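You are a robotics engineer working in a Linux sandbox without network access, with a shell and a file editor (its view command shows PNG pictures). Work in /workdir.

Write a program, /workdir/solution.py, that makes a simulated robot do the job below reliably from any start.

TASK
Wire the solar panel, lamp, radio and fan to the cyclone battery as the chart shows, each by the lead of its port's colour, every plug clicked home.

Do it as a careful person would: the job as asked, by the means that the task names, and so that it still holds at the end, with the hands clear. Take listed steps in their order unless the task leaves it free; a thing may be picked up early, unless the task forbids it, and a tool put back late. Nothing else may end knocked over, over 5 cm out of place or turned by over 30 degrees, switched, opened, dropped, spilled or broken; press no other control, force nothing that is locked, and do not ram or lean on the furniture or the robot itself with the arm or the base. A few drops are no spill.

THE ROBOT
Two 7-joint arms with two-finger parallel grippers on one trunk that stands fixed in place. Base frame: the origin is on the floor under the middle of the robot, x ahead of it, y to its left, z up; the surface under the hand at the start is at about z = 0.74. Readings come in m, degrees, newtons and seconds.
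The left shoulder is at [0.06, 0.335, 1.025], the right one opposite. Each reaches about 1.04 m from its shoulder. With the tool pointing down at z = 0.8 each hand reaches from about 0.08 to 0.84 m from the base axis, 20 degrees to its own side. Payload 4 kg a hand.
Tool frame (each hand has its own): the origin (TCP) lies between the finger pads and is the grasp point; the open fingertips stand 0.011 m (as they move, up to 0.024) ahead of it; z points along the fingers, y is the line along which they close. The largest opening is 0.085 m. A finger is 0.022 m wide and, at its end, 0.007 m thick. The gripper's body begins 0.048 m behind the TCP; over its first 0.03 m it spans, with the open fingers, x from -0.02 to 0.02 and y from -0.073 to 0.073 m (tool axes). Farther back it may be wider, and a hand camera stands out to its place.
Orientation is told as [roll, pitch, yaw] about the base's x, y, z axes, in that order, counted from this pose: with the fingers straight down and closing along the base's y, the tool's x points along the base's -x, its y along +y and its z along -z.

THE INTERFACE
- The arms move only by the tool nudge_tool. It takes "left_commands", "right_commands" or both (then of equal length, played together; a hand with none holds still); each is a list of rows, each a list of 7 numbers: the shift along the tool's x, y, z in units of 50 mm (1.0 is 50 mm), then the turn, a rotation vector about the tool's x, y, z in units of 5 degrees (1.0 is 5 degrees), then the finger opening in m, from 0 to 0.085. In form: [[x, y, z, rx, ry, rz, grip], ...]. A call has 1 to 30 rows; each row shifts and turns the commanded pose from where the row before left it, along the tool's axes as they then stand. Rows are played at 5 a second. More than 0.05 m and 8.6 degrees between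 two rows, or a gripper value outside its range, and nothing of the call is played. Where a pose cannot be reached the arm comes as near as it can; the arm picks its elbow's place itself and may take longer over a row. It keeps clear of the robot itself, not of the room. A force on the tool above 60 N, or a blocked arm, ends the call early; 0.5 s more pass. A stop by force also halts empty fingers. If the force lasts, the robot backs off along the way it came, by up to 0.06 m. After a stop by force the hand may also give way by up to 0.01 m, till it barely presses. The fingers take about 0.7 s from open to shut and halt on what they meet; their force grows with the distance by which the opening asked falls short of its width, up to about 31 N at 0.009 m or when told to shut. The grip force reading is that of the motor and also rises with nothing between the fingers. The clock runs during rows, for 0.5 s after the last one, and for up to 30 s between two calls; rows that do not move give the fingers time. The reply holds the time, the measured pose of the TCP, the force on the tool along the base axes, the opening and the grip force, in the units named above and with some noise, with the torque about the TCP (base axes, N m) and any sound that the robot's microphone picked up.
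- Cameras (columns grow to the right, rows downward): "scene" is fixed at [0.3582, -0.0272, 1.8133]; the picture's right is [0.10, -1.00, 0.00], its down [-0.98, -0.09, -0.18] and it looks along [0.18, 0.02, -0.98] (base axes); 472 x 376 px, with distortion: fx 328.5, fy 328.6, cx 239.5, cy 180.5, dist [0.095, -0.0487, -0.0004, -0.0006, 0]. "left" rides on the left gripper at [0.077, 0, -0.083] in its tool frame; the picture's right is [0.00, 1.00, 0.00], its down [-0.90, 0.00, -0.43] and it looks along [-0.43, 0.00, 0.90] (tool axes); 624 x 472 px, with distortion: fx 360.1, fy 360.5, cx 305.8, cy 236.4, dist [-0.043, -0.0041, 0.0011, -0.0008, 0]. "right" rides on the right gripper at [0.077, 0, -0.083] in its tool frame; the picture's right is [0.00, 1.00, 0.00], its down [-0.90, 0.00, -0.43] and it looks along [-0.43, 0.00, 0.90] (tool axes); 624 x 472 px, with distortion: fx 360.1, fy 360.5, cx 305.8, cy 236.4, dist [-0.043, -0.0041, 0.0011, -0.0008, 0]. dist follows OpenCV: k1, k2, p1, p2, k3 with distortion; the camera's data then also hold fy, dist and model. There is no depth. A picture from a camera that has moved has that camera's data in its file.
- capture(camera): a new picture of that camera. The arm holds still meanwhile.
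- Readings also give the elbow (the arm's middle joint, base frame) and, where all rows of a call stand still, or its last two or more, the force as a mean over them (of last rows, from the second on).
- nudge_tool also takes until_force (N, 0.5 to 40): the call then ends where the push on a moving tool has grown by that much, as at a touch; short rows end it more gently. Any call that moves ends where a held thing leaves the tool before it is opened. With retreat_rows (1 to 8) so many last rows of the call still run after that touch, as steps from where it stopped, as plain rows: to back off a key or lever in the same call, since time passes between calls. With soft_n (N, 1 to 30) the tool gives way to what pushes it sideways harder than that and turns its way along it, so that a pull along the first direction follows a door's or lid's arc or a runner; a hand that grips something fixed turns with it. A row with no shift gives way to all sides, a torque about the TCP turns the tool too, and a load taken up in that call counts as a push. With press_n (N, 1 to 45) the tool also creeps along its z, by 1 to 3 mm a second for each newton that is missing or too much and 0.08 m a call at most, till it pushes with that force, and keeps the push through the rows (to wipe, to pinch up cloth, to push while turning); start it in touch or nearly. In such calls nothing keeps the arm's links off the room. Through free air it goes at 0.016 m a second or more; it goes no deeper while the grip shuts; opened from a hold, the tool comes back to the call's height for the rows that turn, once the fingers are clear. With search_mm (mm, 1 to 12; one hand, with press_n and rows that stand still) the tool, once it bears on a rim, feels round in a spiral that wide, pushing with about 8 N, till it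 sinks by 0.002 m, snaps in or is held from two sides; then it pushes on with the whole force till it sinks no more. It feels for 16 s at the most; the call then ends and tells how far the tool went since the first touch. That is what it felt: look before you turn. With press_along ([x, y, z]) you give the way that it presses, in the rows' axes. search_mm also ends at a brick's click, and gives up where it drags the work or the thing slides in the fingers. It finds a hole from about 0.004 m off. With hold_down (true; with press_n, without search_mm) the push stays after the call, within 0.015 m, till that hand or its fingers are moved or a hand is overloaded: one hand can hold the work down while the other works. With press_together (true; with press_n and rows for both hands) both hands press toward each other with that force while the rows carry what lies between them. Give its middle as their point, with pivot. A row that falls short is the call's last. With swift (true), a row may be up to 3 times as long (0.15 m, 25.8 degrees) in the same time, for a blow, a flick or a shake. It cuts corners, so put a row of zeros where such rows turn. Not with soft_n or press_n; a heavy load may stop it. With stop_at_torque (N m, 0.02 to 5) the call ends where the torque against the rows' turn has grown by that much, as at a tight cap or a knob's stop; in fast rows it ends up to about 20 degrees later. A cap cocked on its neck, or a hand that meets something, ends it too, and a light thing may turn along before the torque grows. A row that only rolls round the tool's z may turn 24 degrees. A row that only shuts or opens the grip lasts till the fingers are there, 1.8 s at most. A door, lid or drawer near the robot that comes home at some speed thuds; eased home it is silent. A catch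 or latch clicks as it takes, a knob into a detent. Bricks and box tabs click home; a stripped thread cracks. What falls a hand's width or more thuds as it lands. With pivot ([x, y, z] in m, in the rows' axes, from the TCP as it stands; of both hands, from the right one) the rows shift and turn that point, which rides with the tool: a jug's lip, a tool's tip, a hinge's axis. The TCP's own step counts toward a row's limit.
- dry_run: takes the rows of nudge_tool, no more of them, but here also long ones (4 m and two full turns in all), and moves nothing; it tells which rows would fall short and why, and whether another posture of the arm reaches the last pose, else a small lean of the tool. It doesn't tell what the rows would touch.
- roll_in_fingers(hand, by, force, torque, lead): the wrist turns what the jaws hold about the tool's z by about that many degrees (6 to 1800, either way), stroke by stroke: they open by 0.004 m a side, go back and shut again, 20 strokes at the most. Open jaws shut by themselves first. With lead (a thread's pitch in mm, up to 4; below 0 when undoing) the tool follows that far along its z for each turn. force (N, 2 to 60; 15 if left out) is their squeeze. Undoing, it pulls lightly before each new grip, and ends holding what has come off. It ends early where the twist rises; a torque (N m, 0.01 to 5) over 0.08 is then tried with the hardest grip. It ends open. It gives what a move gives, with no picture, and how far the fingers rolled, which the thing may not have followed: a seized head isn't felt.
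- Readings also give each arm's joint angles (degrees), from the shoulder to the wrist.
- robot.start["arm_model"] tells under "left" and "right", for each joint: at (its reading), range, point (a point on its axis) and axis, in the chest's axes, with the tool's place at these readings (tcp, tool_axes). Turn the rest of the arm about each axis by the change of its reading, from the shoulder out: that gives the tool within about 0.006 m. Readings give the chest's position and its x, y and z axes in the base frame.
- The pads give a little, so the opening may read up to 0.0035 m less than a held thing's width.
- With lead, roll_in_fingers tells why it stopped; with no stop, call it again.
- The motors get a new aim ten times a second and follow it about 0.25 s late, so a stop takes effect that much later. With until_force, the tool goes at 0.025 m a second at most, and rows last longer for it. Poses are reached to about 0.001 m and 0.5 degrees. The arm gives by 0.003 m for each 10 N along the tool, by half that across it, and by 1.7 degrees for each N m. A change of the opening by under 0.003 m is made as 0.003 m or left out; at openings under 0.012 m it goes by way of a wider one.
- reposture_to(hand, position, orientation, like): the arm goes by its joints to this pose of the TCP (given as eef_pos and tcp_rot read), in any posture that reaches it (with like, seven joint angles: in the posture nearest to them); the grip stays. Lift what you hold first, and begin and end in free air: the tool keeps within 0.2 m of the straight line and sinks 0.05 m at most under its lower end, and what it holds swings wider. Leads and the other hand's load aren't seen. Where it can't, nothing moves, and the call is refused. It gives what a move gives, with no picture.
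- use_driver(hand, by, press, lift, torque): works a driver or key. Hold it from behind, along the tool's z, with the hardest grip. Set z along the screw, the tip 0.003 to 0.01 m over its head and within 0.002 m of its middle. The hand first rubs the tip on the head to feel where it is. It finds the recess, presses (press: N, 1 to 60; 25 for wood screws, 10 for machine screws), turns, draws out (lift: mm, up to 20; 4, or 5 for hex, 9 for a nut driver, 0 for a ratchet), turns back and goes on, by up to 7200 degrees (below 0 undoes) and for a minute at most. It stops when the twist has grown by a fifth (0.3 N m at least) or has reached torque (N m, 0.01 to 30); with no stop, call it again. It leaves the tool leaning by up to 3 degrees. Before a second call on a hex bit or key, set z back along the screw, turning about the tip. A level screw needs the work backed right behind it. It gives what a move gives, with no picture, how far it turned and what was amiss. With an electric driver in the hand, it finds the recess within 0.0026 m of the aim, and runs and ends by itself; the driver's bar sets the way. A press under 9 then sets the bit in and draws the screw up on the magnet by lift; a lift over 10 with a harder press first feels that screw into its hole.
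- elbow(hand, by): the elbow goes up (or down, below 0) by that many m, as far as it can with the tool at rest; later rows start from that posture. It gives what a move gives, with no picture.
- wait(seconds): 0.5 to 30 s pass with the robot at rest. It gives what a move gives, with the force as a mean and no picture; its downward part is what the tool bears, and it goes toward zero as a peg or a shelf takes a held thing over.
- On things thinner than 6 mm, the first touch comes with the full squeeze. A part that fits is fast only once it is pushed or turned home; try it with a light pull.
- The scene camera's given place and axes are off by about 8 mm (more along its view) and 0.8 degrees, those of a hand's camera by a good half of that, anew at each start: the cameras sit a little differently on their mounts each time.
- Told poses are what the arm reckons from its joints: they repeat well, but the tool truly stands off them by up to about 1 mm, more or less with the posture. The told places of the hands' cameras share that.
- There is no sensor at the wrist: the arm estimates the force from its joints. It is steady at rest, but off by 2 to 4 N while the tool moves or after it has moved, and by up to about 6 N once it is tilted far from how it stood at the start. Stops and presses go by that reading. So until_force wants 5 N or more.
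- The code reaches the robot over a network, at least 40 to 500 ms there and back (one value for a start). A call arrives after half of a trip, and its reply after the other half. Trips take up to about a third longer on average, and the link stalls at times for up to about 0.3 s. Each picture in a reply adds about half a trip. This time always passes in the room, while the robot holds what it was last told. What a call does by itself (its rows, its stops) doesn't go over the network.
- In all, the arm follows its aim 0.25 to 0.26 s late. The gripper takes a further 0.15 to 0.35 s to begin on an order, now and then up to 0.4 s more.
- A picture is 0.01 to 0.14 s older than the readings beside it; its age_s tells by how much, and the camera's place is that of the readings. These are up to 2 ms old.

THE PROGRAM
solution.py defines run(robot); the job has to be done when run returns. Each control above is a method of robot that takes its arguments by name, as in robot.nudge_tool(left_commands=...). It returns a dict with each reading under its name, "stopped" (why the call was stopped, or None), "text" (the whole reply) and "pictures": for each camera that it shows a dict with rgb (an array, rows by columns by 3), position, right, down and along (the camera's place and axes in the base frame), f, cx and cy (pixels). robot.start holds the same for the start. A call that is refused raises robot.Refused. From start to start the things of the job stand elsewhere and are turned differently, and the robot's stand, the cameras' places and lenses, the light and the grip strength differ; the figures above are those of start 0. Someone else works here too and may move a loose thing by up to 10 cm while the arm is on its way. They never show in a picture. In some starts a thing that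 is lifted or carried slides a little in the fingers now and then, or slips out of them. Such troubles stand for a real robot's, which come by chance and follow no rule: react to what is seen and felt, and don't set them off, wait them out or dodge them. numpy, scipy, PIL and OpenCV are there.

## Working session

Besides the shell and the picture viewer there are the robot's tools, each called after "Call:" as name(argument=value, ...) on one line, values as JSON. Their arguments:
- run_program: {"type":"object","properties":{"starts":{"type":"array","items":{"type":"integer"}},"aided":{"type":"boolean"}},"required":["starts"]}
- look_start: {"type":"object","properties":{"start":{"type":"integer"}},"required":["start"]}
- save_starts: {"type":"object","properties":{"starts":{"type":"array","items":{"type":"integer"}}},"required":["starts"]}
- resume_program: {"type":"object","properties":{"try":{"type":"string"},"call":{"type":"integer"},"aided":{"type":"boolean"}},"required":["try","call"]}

Start 0 reads:
time_s: 0.0
left_eef_pos: [0.4328, 0.1545, 1.1433]
left_tcp_rot: [0.0, 0.0, 0.0]
left_wrist_force: [0.0, 0.0, 0.0]
left_moment: [0.0, 0.0, 0.0]
left_width: 0.0851
left_finger_force: 0.0
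left_joint angles: [-0.8, 17.0, -37.5, 72.1, 10.3, 94.2, 145.3]
left_elbow: [0.1791, 0.3379, 1.4281]
right_eef_pos: [0.3375, -0.1671, 1.1844]
right_tcp_rot: [0.0, 0.0, 0.0]
right_wrist_force: [0.0, 0.0, 0.0]
right_moment: [0.0, 0.0, 0.0]
right_width: 0.0851
right_finger_force: 0.1
right_joint angles: [31.5, 1.4, 1.4, 79.7, 0.0, 98.8, 149.9]
right_elbow: [0.072, -0.329, 1.4449]
chest position: [-0.0001, 0.0, 1.0249]
chest axes: [[1.0, 0.0004, 0.0], [-0.0004, 1.0, 0.0], [0.0, 0.0, 1.0]]
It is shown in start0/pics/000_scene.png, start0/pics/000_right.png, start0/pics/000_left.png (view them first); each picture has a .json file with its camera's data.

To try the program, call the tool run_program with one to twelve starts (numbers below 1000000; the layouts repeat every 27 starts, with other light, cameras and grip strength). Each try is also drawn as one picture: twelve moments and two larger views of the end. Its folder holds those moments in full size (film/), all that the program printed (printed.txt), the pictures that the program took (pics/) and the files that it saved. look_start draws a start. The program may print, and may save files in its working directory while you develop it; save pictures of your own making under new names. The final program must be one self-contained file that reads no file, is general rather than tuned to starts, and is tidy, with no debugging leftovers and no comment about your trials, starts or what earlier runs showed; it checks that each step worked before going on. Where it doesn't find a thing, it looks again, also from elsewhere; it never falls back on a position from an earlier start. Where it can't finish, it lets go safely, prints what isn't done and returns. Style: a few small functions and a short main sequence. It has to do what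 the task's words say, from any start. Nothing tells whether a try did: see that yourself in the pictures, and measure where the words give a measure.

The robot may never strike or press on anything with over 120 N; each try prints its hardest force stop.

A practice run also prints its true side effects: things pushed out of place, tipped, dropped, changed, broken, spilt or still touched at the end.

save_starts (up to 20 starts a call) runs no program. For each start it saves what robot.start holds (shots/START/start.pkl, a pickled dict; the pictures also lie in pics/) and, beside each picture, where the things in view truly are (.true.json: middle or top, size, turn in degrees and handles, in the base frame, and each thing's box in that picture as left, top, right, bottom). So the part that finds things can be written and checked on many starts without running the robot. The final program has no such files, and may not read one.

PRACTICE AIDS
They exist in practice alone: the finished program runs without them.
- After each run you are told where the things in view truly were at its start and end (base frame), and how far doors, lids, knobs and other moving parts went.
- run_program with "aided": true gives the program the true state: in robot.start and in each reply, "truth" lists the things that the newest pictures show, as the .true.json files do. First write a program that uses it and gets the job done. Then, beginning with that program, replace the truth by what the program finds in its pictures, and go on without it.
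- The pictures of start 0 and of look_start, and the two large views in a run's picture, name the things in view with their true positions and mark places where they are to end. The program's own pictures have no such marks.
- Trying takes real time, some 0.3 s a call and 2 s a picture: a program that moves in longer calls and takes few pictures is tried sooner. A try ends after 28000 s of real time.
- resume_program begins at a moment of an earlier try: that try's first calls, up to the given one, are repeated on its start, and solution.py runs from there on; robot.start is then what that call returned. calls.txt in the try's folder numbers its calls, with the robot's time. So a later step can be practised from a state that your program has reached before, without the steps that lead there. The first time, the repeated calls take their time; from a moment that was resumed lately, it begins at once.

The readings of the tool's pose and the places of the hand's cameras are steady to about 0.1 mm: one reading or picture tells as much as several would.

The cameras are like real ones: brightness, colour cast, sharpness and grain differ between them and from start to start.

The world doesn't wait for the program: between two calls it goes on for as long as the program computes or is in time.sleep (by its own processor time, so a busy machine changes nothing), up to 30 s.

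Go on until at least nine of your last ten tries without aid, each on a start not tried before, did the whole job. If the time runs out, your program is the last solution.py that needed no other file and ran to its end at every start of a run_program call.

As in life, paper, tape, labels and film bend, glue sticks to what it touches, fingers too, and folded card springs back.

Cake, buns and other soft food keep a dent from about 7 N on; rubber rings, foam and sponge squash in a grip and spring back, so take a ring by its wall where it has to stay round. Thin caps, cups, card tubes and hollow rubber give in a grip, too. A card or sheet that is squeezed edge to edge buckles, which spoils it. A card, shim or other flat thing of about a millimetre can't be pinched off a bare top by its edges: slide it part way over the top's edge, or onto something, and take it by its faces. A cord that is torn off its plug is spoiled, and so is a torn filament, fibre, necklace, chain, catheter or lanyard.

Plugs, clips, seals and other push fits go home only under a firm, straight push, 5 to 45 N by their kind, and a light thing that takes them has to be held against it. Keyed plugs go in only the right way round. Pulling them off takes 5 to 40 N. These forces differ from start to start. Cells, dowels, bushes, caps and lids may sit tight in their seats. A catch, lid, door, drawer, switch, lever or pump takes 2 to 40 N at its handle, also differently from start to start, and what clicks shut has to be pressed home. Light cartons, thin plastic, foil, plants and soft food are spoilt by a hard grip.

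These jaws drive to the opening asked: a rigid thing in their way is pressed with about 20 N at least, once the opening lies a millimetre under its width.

```bash
cd /workdir; ls -laR . | head -50; for f in start0/pics/*.json; do echo $f; cat $f; echo; done; nproc; python3 -c "import cv2, scipy, numpy, sys; print(cv2.__version__, scipy.__version__, numpy.__version__, sys.version)"
```

```text
.:
total 16
drwxr-xr-x  4 agent agent 4096 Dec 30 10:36 .
drwxr-xr-x 22 root  root  4096 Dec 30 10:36 ..
drwxr-xr-x  2 agent agent 4096 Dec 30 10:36 pics
drwxr-xr-x  3 agent agent 4096 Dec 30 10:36 start0

./pics:
total 8
drwxr-xr-x 2 agent agent 4096 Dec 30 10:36 .
drwxr-xr-x 4 agent agent 4096 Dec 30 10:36 ..

./start0:
total 12
drwxr-xr-x 3 agent agent 4096 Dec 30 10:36 .
drwxr-xr-x 4 agent agent 4096 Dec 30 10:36 ..
drwxr-xr-x 2 agent agent 4096 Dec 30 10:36 pics

./start0/pics:
total 1040
drwxr-xr-x 2 agent agent   4096 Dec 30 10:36 .
drwxr-xr-x 3 agent agent   4096 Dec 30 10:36 ..
-rw-r--r-- 1 agent agent    275 Jan  1  1970 000_left.json
-rw-r--r-- 1 agent agent 384610 Jan  1  1970 000_left.png
-rw-r--r-- 1 agent agent    274 Jan  1  1970 000_right.json
-rw-r--r-- 1 agent agent 382940 Jan  1  1970 000_right.png
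-rw-r--r-- 1 agent agent    277 Jan  1  1970 000_scene.json
-rw-r--r-- 1 agent agent 270639 Jan  1  1970 000_scene.png
start0/pics/000_left.json
{"position": [0.3555, 0.1538, 1.2264], "right": [-0.0001, 1.0, 0.0012], "down": [0.9033, -0.0004, 0.4289], "along": [0.4289, 0.0011, -0.9033], "f": 360.1, "cx": 305.8, "cy": 236.4, "fy": 360.5, "dist": [-0.043, -0.0041, 0.0011, -0.0008, 0], "model": "radial", "age_s": 0.046}
start0/pics/000_right.json
{"position": [0.2598, -0.1667, 1.2674], "right": [0.0001, 1.0, 0.001], "down": [0.9032, -0.0005, 0.4292], "along": [0.4292, 0.0008, -0.9032], "f": 360.1, "cx": 305.8, "cy": 236.4, "fy": 360.5, "dist": [-0.043, -0.0041, 0.0011, -0.0008, 0], "model": "radial", "age_s": 0.035}
start0/pics/000_scene.json
{"position": [0.3582, -0.0272, 1.8133], "right": [0.0954, -0.9954, 0.0], "down": [-0.9791, -0.0939, -0.1806], "along": [0.1798, 0.0172, -0.9836], "f": 328.5, "cx": 239.5, "cy": 180.5, "fy": 328.6, "dist": [0.095, -0.0487, -0.0004, -0.0006, 0], "model": "radial", "age_s": 0.05}
2
4.12.0 1.16.1 2.3.5 3.13.15 (main, Aug  5 2026, 12:25:43) [GCC 15.3.0]
```

View /workdir/start0/pics/000_scene.png

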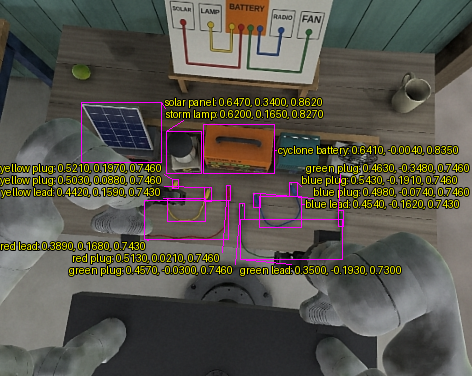

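View /workdir/start0/pics/000_right.png

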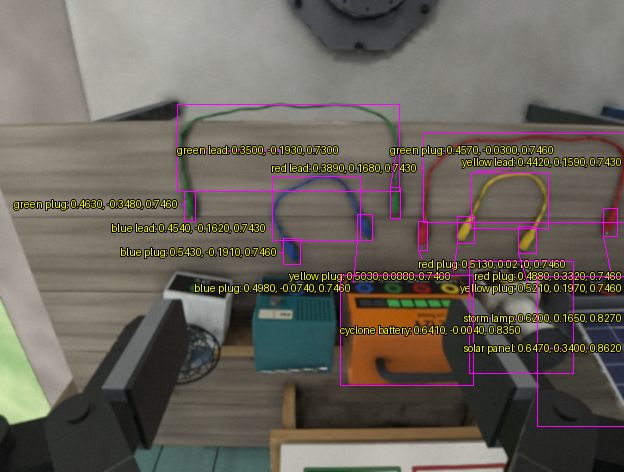

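View /workdir/start0/pics/000_left.png

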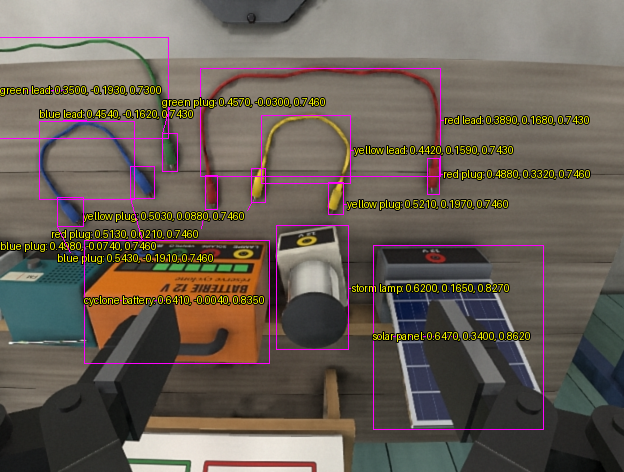

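Call:
save_starts(starts=[0,1,2,3,4,5,6,7,8,9,10,11,12,13,14,15,16,17,18,19])

```text
shots/0: start.pkl, pics/000_scene.true.json, pics/000_right.true.json, pics/000_left.true.json
shots/1: start.pkl, pics/000_scene.true.json, pics/000_right.true.json, pics/000_left.true.json
shots/2: start.pkl, pics/000_scene.true.json, pics/000_right.true.json, pics/000_left.true.json
shots/3: start.pkl, pics/000_scene.true.json, pics/000_right.true.json, pics/000_left.true.json
shots/4: start.pkl, pics/000_scene.true.json, pics/000_right.true.json, pics/000_left.true.json
shots/5: start.pkl, pics/000_scene.true.json, pics/000_right.true.json, pics/000_left.true.json
shots/6: start.pkl, pics/000_scene.true.json, pics/000_right.true.json, pics/000_left.true.json
shots/7: start.pkl, pics/000_scene.true.json, pics/000_right.true.json, pics/000_left.true.json
shots/8: start.pkl, pics/000_scene.true.json, pics/000_right.true.json, pics/000_left.true.json
shots/9: start.pkl, pics/000_scene.true.json, pics/000_right.true.json, pics/000_left.true.json
shots/10: start.pkl, pics/000_scene.true.json, pics/000_right.true.json, pics/000_left.true.json
shots/11: start.pkl, pics/000_scene.true.json, pics/000_right.true.json, pics/000_left.true.json
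shots/12: start.pkl, pics/000_scene.true.json, pics/000_right.true.json, pics/000_left.true.json
shots/13: start.pkl, pics/000_scene.true.json, pics/000_right.true.json, pics/000_left.true.json
shots/14: start.pkl, pics/000_scene.true.json, pics/000_right.true.json, pics/000_left.true.json
shots/15: start.pkl, pics/000_scene.true.json, pics/000_right.true.json, pics/000_left.true.json
shots/16: start.pkl, pics/000_scene.true.json, pics/000_right.true.json, pics/000_left.true.json
shots/17: start.pkl, pics/000_scene.true.json, pics/000_right.true.json, pics/000_left.true.json
shots/18: start.pkl, pics/000_scene.true.json, pics/000_right.true.json, pics/000_left.true.json
shots/19: start.pkl, pics/000_scene.true.json, pics/000_right.true.json, pics/000_left.true.json
```

Call:
look_start(start=1)

```text
time_s: 0.0
left_eef_pos: [0.344, 0.152, 1.1639]
left_tcp_rot: [0.0, 0.0, 0.0]
left_wrist_force: [0.0, 0.0, 0.0]
left_moment: [0.0, 0.0, 0.0]
left_width: 0.0853
left_finger_force: 0.0
left_joint angles: [11.8, 3.9, -21.9, 81.1, 1.5, 95.3, 146.5]
left_elbow: [0.087, 0.3301, 1.4449]
right_eef_pos: [0.4085, -0.2111, 1.1591]
right_tcp_rot: [0.1, -0.1, 0.0]
right_wrist_force: [0.0, 0.0, 0.0]
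right_moment: [0.0, 0.0, 0.0]
right_width: 0.0853
right_finger_force: 0.0
right_joint angles: [-22.3, 12.9, -53.5, 76.4, 10.4, 95.7, 150.5]
right_elbow: [0.1391, -0.3709, 1.4359]
chest position: [0.0002, -0.0, 1.0248]
chest axes: [[1.0, 0.0004, 0.0], [-0.0004, 1.0, 0.0], [0.0, 0.0, 1.0]]
pictures: runs/002_start1/pics/000_scene.png, runs/002_start1/pics/000_right.png, runs/002_start1/pics/000_left.png
```

```bash
cd /workdir; ls -R shots/0 runs; cat shots/0/pics/*.true.json; python3 -c "
import pickle
d=pickle.load(open('shots/0/start.pkl','rb'))
for k,v in d.items():
    if k=='pictures':
        for c,p in v.items(): print(c,{a:(b if a!='rgb' else b.shape) for a,b in p.items()})
    else: print(k,v)
"
```

```text
runs:
002_start1

runs/002_start1:
pics

runs/002_start1/pics:
000_left.json
000_left.png
000_right.json
000_right.png
000_scene.json
000_scene.png

shots/0:
pics
start.pkl

shots/0/pics:
000_left.json
000_left.png
000_left.true.json
000_right.json
000_right.png
000_right.true.json
000_scene.json
000_scene.png
000_scene.true.json
{"time_s": 0.0, "things": [{"name": "red lead", "centre": [0.389, 0.168, 0.743], "corners": [[0.369, 0.309, 0.742], [0.393, 0.028, 0.742], [0.49, 0.02, 0.746], [0.465, 0.331, 0.746]], "top_z": 0.746, "box": [200, 68, 440, 176]}, {"name": "red plug", "centre": [0.513, 0.021, 0.746], "size": [0.013, 0.013, 0.05], "yaw": -88.0, "tilt": 90, "foot_top_z": [0.74, 0.753], "box": [205, 175, 217, 209]}, {"name": "red plug", "centre": [0.488, 0.332, 0.746], "size": [0.013, 0.013, 0.05], "yaw": -88.0, "tilt": 90, "foot_top_z": [0.74, 0.753], "box": [427, 158, 439, 194]}, {"name": "yellow lead", "centre": [0.442, 0.159, 0.743], "corners": [[0.42, 0.119, 0.742], [0.481, 0.094, 0.746], [0.499, 0.203, 0.746], [0.436, 0.204, 0.742]], "top_z": 0.746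, "box": [261, 115, 350, 183]}, {"name": "yellow plug", "centre": [0.503, 0.088, 0.746], "size": [0.013, 0.013, 0.05], "yaw": -106.0, "tilt": 90, "foot_top_z": [0.74, 0.753], "box": [251, 168, 265, 202]}, {"name": "yellow plug", "centre": [0.521, 0.197, 0.746], "size": [0.013, 0.013, 0.05], "yaw": -106.0, "tilt": 90, "foot_top_z": [0.74, 0.753], "box": [328, 182, 343, 214]}, {"name": "blue lead", "centre": [0.454, -0.162, 0.743], "corners": [[0.42, -0.125, 0.742], [0.459, -0.214, 0.742], [0.522, -0.201, 0.746], [0.478, -0.084, 0.746]], "top_z": 0.746, "box": [39, 121, 134, 199]}, {"name": "blue plug", "centre": [0.498, -0.074, 0.746], "size": [0.013, 0.013, 0.05], "yaw": -64.0, "tilt": 90, "foot_top_z": [0.74, 0.753], "box": [130, 166, 154, 198]}, {"name": "blue plug", "centre": [0.543, -0.191, 0.746], "size": [0.013, 0.013, 0.05], "yaw": -64.0, "tilt": 90, "foot_top_z": [0.74, 0.753], "box": [57, 197, 83, 226]}, {"name": "green lead", "centre": [0.35, -0.193, 0.73], "corners": [[0.337, -0.051, 0.741], [0.343, -0.336, 0.743], [0.44, -0.349, 0.746], [0.434, -0.032, 0.746]], "top_z": 0.746, "box": [-24, 37, 168, 138]}, {"name": "green plug", "centre": [0.457, -0.03, 0.746], "size": [0.013, 0.013, 0.05], "yaw": -86.0, "tilt": 90, "foot_top_z": [0.738, 0.755], "box": [162, 133, 177, 171]}, {"name": "green plug", "centre": [0.463, -0.348, 0.746], "size": [0.013, 0.013, 0.05], "yaw": -87.0, "tilt": 90, "foot_top_z": [0.738, 0.754]}, {"name": "storm lamp", "centre": [0.62, 0.165, 0.827], "size": [0.085, 0.1, 0.174], "yaw": -80.0, "tilt": 0, "foot_top_z": [0.74, 0.914], "box": [276, 225, 348, 349]}, {"name": "cyclone battery", "centre": [0.641, -0.004, 0.835], "size": [0.2, 0.1, 0.189], "yaw": -91.0, "tilt": 0, "foot_top_z": [0.74, 0.929], "box": [84, 240, 269, 363]}, {"name": "solar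 panel", "centre": [0.647, 0.34, 0.862], "size": [0.15, 0.1, 0.244], "yaw": -89.0, "tilt": 0, "foot_top_z": [0.74, 0.984], "box": [373, 245, 543, 429]}]}{"time_s": 0.0, "things": [{"name": "red lead", "centre": [0.389, 0.168, 0.743], "corners": [[0.369, 0.309, 0.742], [0.393, 0.028, 0.742], [0.49, 0.02, 0.746], [0.465, 0.331, 0.746]], "top_z": 0.746, "box": [423, 133, 626, 222]}, {"name": "red plug", "centre": [0.513, 0.021, 0.746], "size": [0.013, 0.013, 0.05], "yaw": -88.0, "tilt": 90, "foot_top_z": [0.74, 0.753], "box": [418, 221, 427, 250]}, {"name": "red plug", "centre": [0.488, 0.332, 0.746], "size": [0.013, 0.013, 0.05], "yaw": -88.0, "tilt": 90, "foot_top_z": [0.74, 0.753], "box": [603, 208, 617, 236]}, {"name": "yellow lead", "centre": [0.442, 0.159, 0.743], "corners": [[0.42, 0.119, 0.742], [0.481, 0.094, 0.746], [0.499, 0.203, 0.746], [0.436, 0.204, 0.742]], "top_z": 0.746, "box": [471, 172, 548, 228]}, {"name": "yellow plug", "centre": [0.503, 0.088, 0.746], "size": [0.013, 0.013, 0.05], "yaw": -106.0, "tilt": 90, "foot_top_z": [0.74, 0.753], "box": [457, 216, 474, 243]}, {"name": "yellow plug", "centre": [0.521, 0.197, 0.746], "size": [0.013, 0.013, 0.05], "yaw": -106.0, "tilt": 90, "foot_top_z": [0.74, 0.753], "box": [518, 226, 536, 253]}, {"name": "blue lead", "centre": [0.454, -0.162, 0.743], "corners": [[0.42, -0.125, 0.742], [0.459, -0.214, 0.742], [0.522, -0.201, 0.746], [0.478, -0.084, 0.746]], "top_z": 0.746, "box": [272, 176, 360, 240]}, {"name": "blue plug", "centre": [0.498, -0.074, 0.746], "size": [0.013, 0.013, 0.05], "yaw": -64.0, "tilt": 90, "foot_top_z": [0.74, 0.753], "box": [357, 214, 372, 240]}, {"name": "blue plug", "centre": [0.543, -0.191, 0.746], "size": [0.013, 0.013, 0.05], "yaw": -64.0, "tilt": 90, "foot_top_z": [0.74, 0.753], "box":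 [283, 238, 300, 264]}, {"name": "green lead", "centre": [0.35, -0.193, 0.73], "corners": [[0.337, -0.051, 0.741], [0.343, -0.336, 0.743], [0.44, -0.349, 0.746], [0.434, -0.032, 0.746]], "top_z": 0.746, "box": [177, 104, 399, 191]}, {"name": "green plug", "centre": [0.457, -0.03, 0.746], "size": [0.013, 0.013, 0.05], "yaw": -86.0, "tilt": 90, "foot_top_z": [0.738, 0.755], "box": [390, 187, 400, 218]}, {"name": "green plug", "centre": [0.463, -0.348, 0.746], "size": [0.013, 0.013, 0.05], "yaw": -87.0, "tilt": 90, "foot_top_z": [0.738, 0.754], "box": [184, 191, 195, 221]}, {"name": "storm lamp", "centre": [0.62, 0.165, 0.827], "size": [0.085, 0.1, 0.174], "yaw": -80.0, "tilt": 0, "foot_top_z": [0.74, 0.914], "box": [469, 261, 573, 373]}, {"name": "cyclone battery", "centre": [0.641, -0.004, 0.835], "size": [0.2, 0.1, 0.189], "yaw": -91.0, "tilt": 0, "foot_top_z": [0.74, 0.929], "box": [340, 275, 473, 385]}, {"name": "solar panel", "centre": [0.647, 0.34, 0.862], "size": [0.15, 0.1, 0.244], "yaw": -89.0, "tilt": 0, "foot_top_z": [0.74, 0.984], "box": [537, 276, 635, 426]}]}{"time_s": 0.0, "things": [{"name": "red lead", "centre": [0.389, 0.168, 0.743], "corners": [[0.369, 0.309, 0.742], [0.393, 0.028, 0.742], [0.49, 0.02, 0.746], [0.465, 0.331, 0.746]], "top_z": 0.746, "box": [144, 200, 228, 239]}, {"name": "red plug", "centre": [0.513, 0.021, 0.746], "size": [0.013, 0.013, 0.05], "yaw": -88.0, "tilt": 90, "foot_top_z": [0.74, 0.753], "box": [226, 185, 230, 200]}, {"name": "red plug", "centre": [0.488, 0.332, 0.746], "size": [0.013, 0.013, 0.05], "yaw": -88.0, "tilt": 90, "foot_top_z": [0.74, 0.753]}, {"name": "yellow lead", "centre": [0.442, 0.159, 0.743], "corners": [[0.42, 0.119, 0.742], [0.481, 0.094, 0.746], [0.499, 0.203, 0.746], [0.436, 0.204, 0.742]], "top_z": 0.746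, "box": [167, 198, 205, 221]}, {"name": "yellow plug", "centre": [0.503, 0.088, 0.746], "size": [0.013, 0.013, 0.05], "yaw": -106.0, "tilt": 90, "foot_top_z": [0.74, 0.753], "box": [204, 187, 211, 201]}, {"name": "yellow plug", "centre": [0.521, 0.197, 0.746], "size": [0.013, 0.013, 0.05], "yaw": -106.0, "tilt": 90, "foot_top_z": [0.74, 0.753], "box": [172, 179, 178, 188]}, {"name": "blue lead", "centre": [0.454, -0.162, 0.743], "corners": [[0.42, -0.125, 0.742], [0.459, -0.214, 0.742], [0.522, -0.201, 0.746], [0.478, -0.084, 0.746]], "top_z": 0.746, "box": [259, 196, 301, 227]}, {"name": "blue plug", "centre": [0.498, -0.074, 0.746], "size": [0.013, 0.013, 0.05], "yaw": -64.0, "tilt": 90, "foot_top_z": [0.74, 0.753], "box": [253, 193, 260, 207]}, {"name": "blue plug", "centre": [0.543, -0.191, 0.746], "size": [0.013, 0.013, 0.05], "yaw": -64.0, "tilt": 90, "foot_top_z": [0.74, 0.753], "box": [289, 182, 297, 196]}, {"name": "green lead", "centre": [0.35, -0.193, 0.73], "corners": [[0.337, -0.051, 0.741], [0.343, -0.336, 0.743], [0.44, -0.349, 0.746], [0.434, -0.032, 0.746]], "top_z": 0.746, "box": [240, 219, 342, 259]}, {"name": "green plug", "centre": [0.457, -0.03, 0.746], "size": [0.013, 0.013, 0.05], "yaw": -86.0, "tilt": 90, "foot_top_z": [0.738, 0.755], "box": [239, 203, 244, 219]}, {"name": "green plug", "centre": [0.463, -0.348, 0.746], "size": [0.013, 0.013, 0.05], "yaw": -87.0, "tilt": 90, "foot_top_z": [0.738, 0.754], "box": [338, 210, 343, 226]}, {"name": "storm lamp", "centre": [0.62, 0.165, 0.827], "size": [0.085, 0.1, 0.174], "yaw": -80.0, "tilt": 0, "foot_top_z": [0.74, 0.914], "box": [166, 131, 201, 173]}, {"name": "cyclone battery", "centre": [0.641, -0.004, 0.835], "size": [0.2, 0.1, 0.189], "yaw": -91.0, "tilt": 0, "foot_top_z": [0.74, 0.929], "box":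 [203, 124, 274, 173]}, {"name": "solar panel", "centre": [0.647, 0.34, 0.862], "size": [0.15, 0.1, 0.244], "yaw": -89.0, "tilt": 0, "foot_top_z": [0.74, 0.984], "box": [81, 102, 161, 162]}]}stopped None
text time_s: 0.0
left_eef_pos: [0.4328, 0.1545, 1.1433]
left_tcp_rot: [0.0, 0.0, 0.0]
left_wrist_force: [0.0, 0.0, 0.0]
left_moment: [0.0, 0.0, 0.0]
left_width: 0.0851
left_finger_force: 0.0
left_joint angles: [-0.8, 17.0, -37.5, 72.1, 10.3, 94.2, 145.3]
left_elbow: [0.1791, 0.3379, 1.4281]
right_eef_pos: [0.3375, -0.1671, 1.1844]
right_tcp_rot: [0.0, 0.0, 0.0]
right_wrist_force: [0.0, 0.0, 0.0]
right_moment: [0.0, 0.0, 0.0]
right_width: 0.0851
right_finger_force: 0.1
right_joint angles: [31.5, 1.4, 1.4, 79.7, 0.0, 98.8, 149.9]
right_elbow: [0.072, -0.329, 1.4449]
chest position: [-0.0001, 0.0, 1.0249]
chest axes: [[1.0, 0.0004, 0.0], [-0.0004, 1.0, 0.0], [0.0, 0.0, 1.0]]
time_s 0.0
left_eef_pos [0.4328, 0.1545, 1.1433]
left_tcp_rot [0.0, 0.0, 0.0]
left_wrist_force [0.0, 0.0, 0.0]
left_moment [0.0, 0.0, 0.0]
left_width 0.0851
left_finger_force 0.0
left_joint angles [-0.8, 17.0, -37.5, 72.1, 10.3, 94.2, 145.3]
left_elbow [0.1791, 0.3379, 1.4281]
right_eef_pos [0.3375, -0.1671, 1.1844]
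right_tcp_rot [0.0, 0.0, 0.0]
right_wrist_force [0.0, 0.0, 0.0]
right_moment [0.0, 0.0, 0.0]
right_width 0.0851
right_finger_force 0.1
right_joint angles [31.5, 1.4, 1.4, 79.7, 0.0, 98.8, 149.9]
right_elbow [0.072, -0.329, 1.4449]
chest position [-0.0001, 0.0, 1.0249]
chest axes [[1.0, 0.0004, 0.0], [-0.0004, 1.0, 0.0], [0.0, 0.0, 1.0]]
scene {'position': array([ 0.3582, -0.0272,  1.8133]), 'right': array([ 0.0954, -0.9954,  0.    ]), 'down': array([-0.9791, -0.0939, -0.1806]), 'along': array([ 0.1798,  0.0172, -0.9836]), 'f': 328.5, 'cx': 239.5, 'cy': 180.5, 'fy': 328.6, 'dist': array([ 0.095 , -0.0487, -0.0004, -0.0006,  0.    ]), 'model': 'radial', 'age_s': 0.05, 'rgb': (376, 472, 3)}
right {'position': array([ 0.2598, -0.1667,  1.2674]), 'right': array([1.e-04, 1.e+00, 1.e-03]), 'down': array([ 9.032e-01, -5.000e-04,  4.292e-01]), 'along': array([ 4.292e-01,  8.000e-04, -9.032e-01]), 'f': 360.1, 'cx': 305.8, 'cy': 236.4, 'fy': 360.5, 'dist': array([-0.043 , -0.0041,  0.0011, -0.0008,  0.    ]), 'model': 'radial', 'age_s': 0.035, 'rgb': (472, 624, 3)}
left {'position': array([0.3555, 0.1538, 1.2264]), 'right': array([-1.0e-04,  1.0e+00,  1.2e-03]), 'down': array([ 9.033e-01, -4.000e-04,  4.289e-01]), 'along': array([ 0.4289,  0.0011, -0.9033]), 'f': 360.1, 'cx': 305.8, 'cy': 236.4, 'fy': 360.5, 'dist': array([-0.043 , -0.0041,  0.0011, -0.0008,  0.    ]), 'model': 'radial', 'age_s': 0.046, 'rgb': (472, 624, 3)}
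arm_model {'left': {'at': [-0.83, 16.98, -37.53, 72.07, 10.27, 94.23, 145.27], 'range': [[-175.0, 175.0], [-126.0, 126.0], [-175.0, 175.0], [2.0, 145.0], [-175.0, 175.0], [-117.0, 117.0], [-175.0, 175.0]], 'point': [[0.06, 0.33, -0.1284], [0.0599, 0.3354, 0.0], [0.1213, 0.3426, 0.2012], [0.1791, 0.3384, 0.4035], [0.3463, 0.215, 0.4201], [0.4331, 0.1547, 0.428], [0.433, 0.1545, 0.2605]], 'axis': [[0.0, 0.0, -1.0], [-0.0144, 0.9999, 0.0], [0.292, 0.0042, 0.9564], [0.5711, 0.8014, -0.1779], [0.8198, -0.5678, 0.074], [0.5694, 0.8221, -0.0001], [0.0001, -0.0002, -1.0]], 'slides': [False, False, False, False, False, False, False], 'tcp': [0.433, 0.1545, 0.1185], 'tool_axes': [[-1.0, -0.0004, -0.0001], [-0.0004, 1.0, -0.0002], [0.0001, -0.0002, -1.0]]}, 'right': {'at': [31.52, 1.41, 1.39, 79.74, -0.01, 98.83, 149.87], 'range': [[-175.0, 175.0], [-126.0, 126.0], [-175.0, 175.0], [2.0, 145.0], [-175.0, 175.0], [-117.0, 117.0], [-175.0, 175.0]], 'point': [[0.06, -0.33, -0.1284], [0.0628, -0.3346, 0.0], [0.0706, -0.3373, 0.2103], [0.0718, -0.3291, 0.4206], [0.2467, -0.2202, 0.4527], [0.3372, -0.1675, 0.469], [0.3372, -0.1674, 0.3015]], 'axis': [[0.0, 0.0, 1.0], [-0.5228, 0.8525, 0.0], [-0.021, -0.0129, -0.9997], [-0.5019, 0.8649, -0.0006], [-0.8546, -0.496, -0.1538], [-0.5019, 0.8649, -0.0004], [-0.0005, 0.0001, 1.0]], 'slides': [False, False, False, False, False, False, False], 'tcp': [0.3372, -0.1674, 0.1595], 'tool_axes': [[-1.0, 0.0001, -0.0005], [0.0001, 1.0, -0.0001], [0.0005, -0.0001, -1.0]]}}
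```

Call:
save_starts(starts=[20,21,22,23,24,25,26,27,28,29])

```text
shots/20: start.pkl, pics/000_scene.true.json, pics/000_right.true.json, pics/000_left.true.json
shots/21: start.pkl, pics/000_scene.true.json, pics/000_right.true.json, pics/000_left.true.json
shots/22: start.pkl, pics/000_scene.true.json, pics/000_right.true.json, pics/000_left.true.json
shots/23: start.pkl, pics/000_scene.true.json, pics/000_right.true.json, pics/000_left.true.json
shots/24: start.pkl, pics/000_scene.true.json, pics/000_right.true.json, pics/000_left.true.json
shots/25: start.pkl, pics/000_scene.true.json, pics/000_right.true.json, pics/000_left.true.json
shots/26: start.pkl, pics/000_scene.true.json, pics/000_right.true.json, pics/000_left.true.json
shots/27: start.pkl, pics/000_scene.true.json, pics/000_right.true.json, pics/000_left.true.json
shots/28: start.pkl, pics/000_scene.true.json, pics/000_right.true.json, pics/000_left.true.json
shots/29: start.pkl, pics/000_scene.true.json, pics/000_right.true.json, pics/000_left.true.json
```

```bash
cd /workdir; mkdir -p dev out; cat > dev/mont.py <<'E'
import pickle, numpy as np, cv2, sys
def load(s): return pickle.load(open(f'/workdir/shots/{s}/start.pkl','rb'))
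def grid(ims,n):
    h=max(i.shape[0] for i in ims); w=max(i.shape[1] for i in ims)
    ims=[np.pad(i,((0,h-i.shape[0]),(0,w-i.shape[1]),(0,0))) for i in ims]
    while len(ims)%n: ims.append(np.zeros_like(ims[0]))
    return np.vstack([np.hstack(ims[i:i+n]) for i in range(0,len(ims),n)])
def save(n,im): cv2.imwrite(f'/workdir/out/{n}.png',im[...,::-1])
if __name__=='__main__':
    for k in range(3):
        ims=[]
        for s in range(9*k,9*k+9):
            im=load(s)['pictures']['scene']['rgb'][0:290,40:440].copy()
            im=cv2.resize(im,None,fx=1.6,fy=1.6,interpolation=cv2.INTER_CUBIC)
            cv2.putText(im,str(s),(5,25),0,0.9,(255,255,0),2)
            ims.append(im)
        save(f'scene{k}',grid(ims,3))
E
python3 dev/mont.py; python3 - <<'E'
import json
for s in range(30):
    T={}
    for c in ['scene','left','right']:
        for t in json.load(open(f'/workdir/shots/{s}/pics/000_{c}.true.json'))['things']:
            T[(t['name'],tuple(t['centre']))]=t
    print(s)
    print('  ',' | '.join(f"{k[0]} {t['centre'][0]:.3f},{t['centre'][1]:.3f} {t['yaw']:.0f} {t['size']}" for k,t in sorted(T.items(),key=lambda a:-a[0][1][1]) if 'plug' not in k[0] and 'lead' not in k[0]))
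    print('  ',' | '.join(f"{k[0][:3]} {t['centre'][0]:.3f},{t['centre'][1]:.3f} {t['yaw']:.0f}" for k,t in sorted(T.items(),key=lambda a:-a[0][1][1]) if 'plug' in k[0]), set(tuple(t['size'])+(t['centre'][2],) for k,t in T.items() if 'plug' in k[0]))
E
```

```text
0
   solar panel 0.647,0.340 -89 [0.15, 0.1, 0.244] | storm lamp 0.620,0.165 -80 [0.085, 0.1, 0.174] | cyclone battery 0.641,-0.004 -91 [0.2, 0.1, 0.189]
   red 0.488,0.332 -88 | yel 0.521,0.197 -106 | yel 0.503,0.088 -106 | red 0.513,0.021 -88 | gre 0.457,-0.030 -86 | blu 0.498,-0.074 -64 | blu 0.543,-0.191 -64 | gre 0.463,-0.348 -87 {(0.013, 0.013, 0.05, 0.746)}
1
   storm lamp 0.572,0.174 -81 [0.085, 0.1, 0.174] | cyclone battery 0.605,0.000 -90 [0.2, 0.1, 0.189] | storm radio 0.574,-0.195 -84 [0.12, 0.1, 0.137] | battery fan 0.587,-0.348 -94 [0.114, 0.1, 0.195]
   red 0.464,0.346 -87 | yel 0.457,0.192 -114 | yel 0.424,0.086 -113 | red 0.494,0.036 -87 | gre 0.393,-0.036 -72 | blu 0.464,-0.081 -100 | blu 0.431,-0.202 -100 | gre 0.480,-0.346 -72 {(0.013, 0.013, 0.05, 0.746)}
2
   storm lamp 0.539,0.113 -85 [0.085, 0.1, 0.174] | cyclone battery 0.555,-0.050 -90 [0.2, 0.1, 0.189] | storm radio 0.547,-0.238 -81 [0.12, 0.1, 0.137] | battery fan 0.544,-0.395 -89 [0.114, 0.1, 0.195]
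   red 0.355,0.266 -92 | yel 0.393,0.071 -70 | yel 0.442,-0.028 -70 | red 0.353,-0.043 -94 | gre 0.397,-0.088 -84 | blu 0.454,-0.143 -106 | blu 0.408,-0.259 -106 | gre 0.417,-0.409 -84 {(0.013, 0.013, 0.05, 0.746)}
3
   solar panel 0.584,0.285 -98 [0.15, 0.1, 0.244] | storm lamp 0.593,0.133 -79 [0.085, 0.1, 0.174] | cyclone battery 0.599,-0.045 -86 [0.2, 0.1, 0.189] | storm radio 0.590,-0.248 -88 [0.12, 0.1, 0.137]
   red 0.419,0.270 -95 | yel 0.405,0.119 -91 | yel 0.414,0.010 -91 | red 0.406,-0.038 -95 | gre 0.407,-0.084 -76 | blu 0.445,-0.129 -94 | blu 0.424,-0.252 -94 | gre 0.474,-0.398 -76 {(0.013, 0.013, 0.05, 0.746)}
4
   solar panel 0.475,0.277 -81 [0.15, 0.1, 0.244] | storm lamp 0.505,0.130 -90 [0.085, 0.1, 0.174] | cyclone battery 0.480,-0.042 -89 [0.2, 0.1, 0.189] | storm radio 0.488,-0.236 -89 [0.12, 0.1, 0.137]
   red 0.355,0.270 -89 | yel 0.338,0.158 -80 | yel 0.369,0.052 -80 | red 0.374,-0.042 -89 | gre 0.345,-0.093 -76 | blu 0.353,-0.130 -87 | blu 0.348,-0.255 -87 | gre 0.409,-0.408 -76 {(0.013, 0.013, 0.05, 0.746)}
5
   storm lamp 0.648,0.285 -92 [0.085, 0.1, 0.174] | storm radio 0.636,-0.079 -92 [0.12, 0.1, 0.137]
   red 0.532,0.451 -85 | yel 0.508,0.298 -62 | yel 0.578,0.222 -57 | red 0.538,0.138 -84 | gre 0.492,0.082 -82 | blu 0.552,0.034 -98 | blu 0.523,-0.088 -98 | gre 0.526,-0.238 -82 {(0.013, 0.013, 0.05, 0.746)}
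6
   solar panel 0.592,0.323 -95 [0.15, 0.1, 0.244] | storm lamp 0.603,0.177 -88 [0.085, 0.1, 0.174] | cyclone battery 0.586,0.003 -88 [0.2, 0.1, 0.189] | storm radio 0.595,-0.199 -93 [0.12, 0.1, 0.137]
   red 0.490,0.331 -101 | yel 0.449,0.190 -116 | yel 0.413,0.087 -116 | red 0.445,0.023 -101 | gre 0.446,-0.016 -94 | blu 0.467,-0.072 -113 | blu 0.408,-0.182 -113 | gre 0.409,-0.334 -94 {(0.013, 0.013, 0.05, 0.746)}
7
   solar panel 0.523,0.326 -87 [0.15, 0.1, 0.244] | storm lamp 0.538,0.158 -92 [0.085, 0.1, 0.174] | cyclone battery 0.532,-0.006 -94 [0.2, 0.1, 0.189] | storm radio 0.553,-0.202 -88 [0.12, 0.1, 0.137]
   red 0.387,0.316 -86 | yel 0.383,0.207 -93 | yel 0.390,0.097 -93 | red 0.423,0.007 -85 | gre 0.426,-0.033 -87 | blu 0.396,-0.077 -88 | blu 0.387,-0.201 -88 | gre 0.429,-0.354 -87 {(0.013, 0.013, 0.05, 0.746)}
8
   storm lamp 0.545,0.168 -102 [0.085, 0.1, 0.174] | cyclone battery 0.548,-0.008 -92 [0.2, 0.1, 0.189]
   red 0.397,0.329 -92 | yel 0.423,0.179 -93 | yel 0.429,0.069 -93 | red 0.398,0.017 -92 | gre 0.444,-0.030 -98 | blu 0.430,-0.096 -85 | blu 0.429,-0.221 -85 | gre 0.387,-0.347 -98 {(0.013, 0.013, 0.05, 0.746)}
9
   storm lamp 0.681,0.193 -81 [0.085, 0.1, 0.174] | cyclone battery 0.692,0.005 -87 [0.2, 0.1, 0.189]
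   red 0.576,0.330 -101 | yel 0.555,0.216 -102 | yel 0.544,0.106 -102 | red 0.530,0.022 -101 | gre 0.589,-0.029 -89 | blu 0.581,-0.061 -85 | blu 0.580,-0.186 -85 | gre 0.582,-0.350 -89 {(0.013, 0.013, 0.05, 0.746)}
10
   storm lamp 0.533,0.226 -82 [0.085, 0.1, 0.174] | cyclone battery 0.539,0.059 -87 [0.2, 0.1, 0.189] | storm radio 0.531,-0.153 -96 [0.12, 0.1, 0.137] | battery fan 0.555,-0.295 -90 [0.114, 0.1, 0.195]
   red 0.420,0.408 -104 | yel 0.409,0.236 -81 | yel 0.437,0.129 -81 | red 0.355,0.103 -104 | gre 0.325,0.030 -76 | blu 0.416,-0.017 -123 | blu 0.338,-0.115 -123 | gre 0.396,-0.283 -75 {(0.013, 0.013, 0.05, 0.746)}
11
   storm lamp 0.525,0.282 -82 [0.085, 0.1, 0.174] | cyclone battery 0.527,0.096 -90 [0.2, 0.1, 0.189] | storm radio 0.545,-0.096 -87 [0.12, 0.1, 0.137] | battery fan 0.530,-0.265 -104 [0.114, 0.1, 0.195]
   red 0.377,0.438 -98 | yel 0.385,0.285 -89 | yel 0.399,0.176 -89 | red 0.345,0.132 -98 | gre 0.414,0.087 -109 | blu 0.405,0.001 -102 | blu 0.368,-0.118 -102 | gre 0.297,-0.212 -109 {(0.013, 0.013, 0.05, 0.746)}
12
   storm lamp 0.540,0.229 -84 [0.085, 0.1, 0.174] | cyclone battery 0.544,0.058 -86 [0.2, 0.1, 0.189] | storm radio 0.527,-0.151 -104 [0.12, 0.1, 0.137] | battery fan 0.555,-0.295 -90 [0.114, 0.1, 0.195]
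   red 0.427,0.386 -98 | yel 0.405,0.233 -108 | yel 0.383,0.125 -108 | red 0.395,0.076 -98 | gre 0.350,0.037 -75 | blu 0.367,-0.010 -58 | blu 0.424,-0.122 -58 | gre 0.421,-0.277 -75 {(0.013, 0.013, 0.05, 0.746)}
13
   
   red 0.559,0.441 -81 | yel 0.560,0.269 -96 | yel 0.566,0.176 -89 | red 0.605,0.133 -82 | gre 0.539,0.055 -85 | blu 0.583,-0.008 -98 | blu 0.554,-0.130 -98 | gre 0.558,-0.266 -85 {(0.013, 0.013, 0.05, 0.747), (0.013, 0.013, 0.05, 0.746)}
14
   solar panel 0.496,0.367 -91 [0.15, 0.1, 0.244] | storm lamp 0.481,0.229 -95 [0.085, 0.1, 0.174] | cyclone battery 0.496,0.057 -90 [0.2, 0.1, 0.189] | storm radio 0.477,-0.137 -82 [0.12, 0.1, 0.137]
   red 0.349,0.388 -95 | yel 0.384,0.174 -86 | red 0.333,0.077 -95 | yel 0.404,0.066 -86 | gre 0.391,0.010 -95 | blu 0.373,-0.031 -116 | blu 0.309,-0.138 -115 | gre 0.354,-0.309 -95 {(0.013, 0.013, 0.05, 0.747), (0.013, 0.013, 0.05, 0.746)}
15
   
   red 0.443,0.319 -83 | yel 0.426,0.190 -77 | yel 0.463,0.086 -77 | red 0.493,0.012 -83 | gre 0.410,0.002 -85 | blu 0.430,-0.094 -74 | blu 0.453,-0.217 -74 | gre 0.427,-0.317 -85 {(0.013, 0.013, 0.05, 0.746)}
16
   cyclone battery 0.655,-0.050 -90 [0.2, 0.1, 0.189] | storm radio 0.630,-0.244 -97 [0.12, 0.1, 0.137] | battery fan 0.641,-0.388 -89 [0.114, 0.1, 0.195]
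   red 0.521,0.274 -102 | yel 0.450,0.123 -56 | yel 0.521,0.039 -56 | red 0.470,-0.034 -102 | gre 0.465,-0.073 -83 | blu 0.511,-0.120 -86 | blu 0.509,-0.245 -86 | gre 0.493,-0.393 -83 {(0.013, 0.013, 0.05, 0.746)}
17
   solar panel 0.646,0.330 -91 [0.15, 0.1, 0.244] | storm lamp 0.651,0.173 -88 [0.085, 0.1, 0.174] | cyclone battery 0.647,-0.003 -95 [0.2, 0.1, 0.189]
   red 0.526,0.323 -107 | yel 0.531,0.211 -91 | yel 0.542,0.101 -90 | red 0.449,0.021 -107 | gre 0.481,-0.023 -91 | blu 0.515,-0.066 -68 | blu 0.552,-0.186 -68 | gre 0.464,-0.340 -91 {(0.013, 0.013, 0.05, 0.746)}
18
   storm lamp 0.484,0.081 -97 [0.085, 0.1, 0.174] | cyclone battery 0.505,-0.100 -90 [0.2, 0.1, 0.189] | storm radio 0.488,-0.281 -94 [0.12, 0.1, 0.137] | battery fan 0.500,-0.430 -86 [0.114, 0.1, 0.195]
   red 0.330,0.171 -94 | yel 0.383,0.032 -90 | yel 0.395,-0.077 -90 | gre 0.402,-0.116 -90 | red 0.317,-0.144 -92 | blu 0.337,-0.192 -81 | blu 0.351,-0.305 -74 | gre 0.385,-0.436 -99 {(0.013, 0.013, 0.05, 0.747), (0.013, 0.013, 0.05, 0.746)}
19
   cyclone battery 0.634,-0.099 -85 [0.2, 0.1, 0.189] | storm radio 0.632,-0.289 -93 [0.12, 0.1, 0.137] | battery fan 0.643,-0.439 -78 [0.114, 0.1, 0.195]
   red 0.533,0.244 -92 | yel 0.494,0.123 -75 | yel 0.534,0.020 -75 | red 0.536,-0.067 -92 | gre 0.475,-0.141 -88 | blu 0.489,-0.169 -92 | blu 0.474,-0.294 -92 | gre 0.472,-0.460 -88 {(0.013, 0.013, 0.05, 0.746)}
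20
   cyclone battery 0.594,0.045 -91 [0.2, 0.1, 0.189] | storm radio 0.581,-0.149 -86 [0.12, 0.1, 0.137] | battery fan 0.597,-0.293 -95 [0.114, 0.1, 0.195]
   red 0.466,0.404 -103 | yel 0.372,0.160 -78 | red 0.409,0.098 -103 | yel 0.405,0.055 -79 | gre 0.444,0.013 -89 | blu 0.427,-0.035 -71 | blu 0.455,-0.157 -71 | gre 0.437,-0.309 -89 {(0.013, 0.013, 0.05, 0.746)}
21
   storm lamp 0.573,0.065 -98 [0.085, 0.1, 0.174] | cyclone battery 0.584,-0.103 -89 [0.2, 0.1, 0.189] | storm radio 0.590,-0.284 -85 [0.12, 0.1, 0.137] | battery fan 0.603,-0.448 -92 [0.114, 0.1, 0.195]
   red 0.480,0.235 -98 | yel 0.452,0.076 -77 | yel 0.488,-0.028 -77 | red 0.451,-0.076 -98 | gre 0.376,-0.113 -75 | blu 0.412,-0.157 -71 | blu 0.442,-0.278 -70 | gre 0.450,-0.425 -75 {(0.013, 0.013, 0.05, 0.746)}
22
   storm lamp 0.576,0.237 -78 [0.085, 0.1, 0.174] | cyclone battery 0.605,0.050 -90 [0.2, 0.1, 0.189] | storm radio 0.581,-0.151 -88 [0.12, 0.1, 0.137] | battery fan 0.579,-0.296 -90 [0.114, 0.1, 0.195]
   red 0.463,0.370 -88 | yel 0.455,0.233 -112 | yel 0.426,0.127 -112 | red 0.484,0.059 -88 | gre 0.494,0.029 -89 | blu 0.490,-0.015 -112 | blu 0.431,-0.125 -112 | gre 0.485,-0.293 -89 {(0.013, 0.013, 0.05, 0.746)}
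23
   storm lamp 0.550,0.224 -92 [0.085, 0.1, 0.174] | cyclone battery 0.543,0.047 -88 [0.2, 0.1, 0.189] | storm radio 0.521,-0.148 -86 [0.12, 0.1, 0.137] | battery fan 0.527,-0.292 -96 [0.114, 0.1, 0.195]
   red 0.416,0.383 -100 | yel 0.390,0.245 -69 | yel 0.439,0.146 -69 | red 0.377,0.074 -99 | gre 0.361,0.030 -79 | blu 0.403,-0.045 -90 | blu 0.391,-0.169 -90 | gre 0.409,-0.288 -79 {(0.013, 0.013, 0.05, 0.746)}
24
   solar panel 0.546,0.389 -94 [0.15, 0.1, 0.244] | storm lamp 0.551,0.214 -86 [0.085, 0.1, 0.174] | cyclone battery 0.555,0.050 -90 [0.2, 0.1, 0.189] | storm radio 0.547,-0.154 -100 [0.12, 0.1, 0.137]
   red 0.396,0.392 -102 | yel 0.434,0.233 -110 | yel 0.408,0.126 -110 | red 0.344,0.085 -102 | gre 0.437,0.026 -107 | blu 0.384,-0.069 -63 | blu 0.429,-0.186 -63 | gre 0.330,-0.277 -107 {(0.013, 0.013, 0.05, 0.746)}
25
   storm lamp 0.549,0.235 -91 [0.085, 0.1, 0.174] | cyclone battery 0.555,0.050 -90 [0.2, 0.1, 0.189] | storm radio 0.530,-0.148 -96 [0.12, 0.1, 0.137] | battery fan 0.551,-0.306 -93 [0.114, 0.1, 0.195]
   red 0.383,0.378 -85 | yel 0.365,0.227 -67 | yel 0.418,0.130 -67 | red 0.423,0.069 -85 | gre 0.415,0.049 -82 | blu 0.441,-0.044 -126 | blu 0.347,-0.121 -120 | gre 0.453,-0.288 -85 {(0.013, 0.013, 0.05, 0.747), (0.013, 0.013, 0.05, 0.746)}
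26
   storm lamp 0.589,0.184 -90 [0.085, 0.1, 0.174] | cyclone battery 0.592,0.009 -90 [0.2, 0.1, 0.189] | storm radio 0.592,-0.187 -93 [0.12, 0.1, 0.137] | battery fan 0.598,-0.341 -99 [0.114, 0.1, 0.195]
   red 0.493,0.339 -93 | yel 0.482,0.220 -117 | yel 0.443,0.117 -117 | red 0.490,0.027 -93 | gre 0.394,-0.015 -73 | blu 0.478,-0.091 -120 | blu 0.404,-0.193 -120 | gre 0.477,-0.326 -73 {(0.013, 0.013, 0.05, 0.746)}
27
   solar panel 0.647,0.340 -89 [0.15, 0.1, 0.244] | storm lamp 0.620,0.165 -80 [0.085, 0.1, 0.174] | cyclone battery 0.641,-0.004 -91 [0.2, 0.1, 0.189] | storm radio 0.644,-0.186 -92 [0.12, 0.1, 0.137]
   red 0.488,0.332 -88 | yel 0.521,0.197 -106 | yel 0.503,0.088 -106 | red 0.513,0.021 -88 | gre 0.457,-0.030 -86 | blu 0.498,-0.074 -64 | blu 0.543,-0.191 -64 | gre 0.463,-0.348 -87 {(0.013, 0.013, 0.05, 0.746)}
28
   storm lamp 0.572,0.174 -81 [0.085, 0.1, 0.174] | cyclone battery 0.605,0.000 -90 [0.2, 0.1, 0.189] | storm radio 0.574,-0.195 -84 [0.12, 0.1, 0.137]
   red 0.464,0.346 -87 | yel 0.457,0.192 -115 | yel 0.424,0.086 -113 | red 0.494,0.036 -87 | gre 0.393,-0.036 -72 | blu 0.464,-0.081 -100 | blu 0.431,-0.202 -100 | gre 0.479,-0.346 -72 {(0.013, 0.013, 0.05, 0.746)}
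29
   storm lamp 0.539,0.113 -85 [0.085, 0.1, 0.174] | cyclone battery 0.555,-0.050 -90 [0.2, 0.1, 0.189] | storm radio 0.547,-0.238 -81 [0.12, 0.1, 0.137] | battery fan 0.544,-0.395 -89 [0.114, 0.1, 0.195]
   red 0.355,0.266 -92 | yel 0.393,0.071 -70 | yel 0.442,-0.028 -70 | red 0.353,-0.043 -94 | gre 0.397,-0.088 -84 | blu 0.454,-0.143 -106 | blu 0.408,-0.259 -106 | gre 0.417,-0.409 -84 {(0.013, 0.013, 0.05, 0.746)}
```

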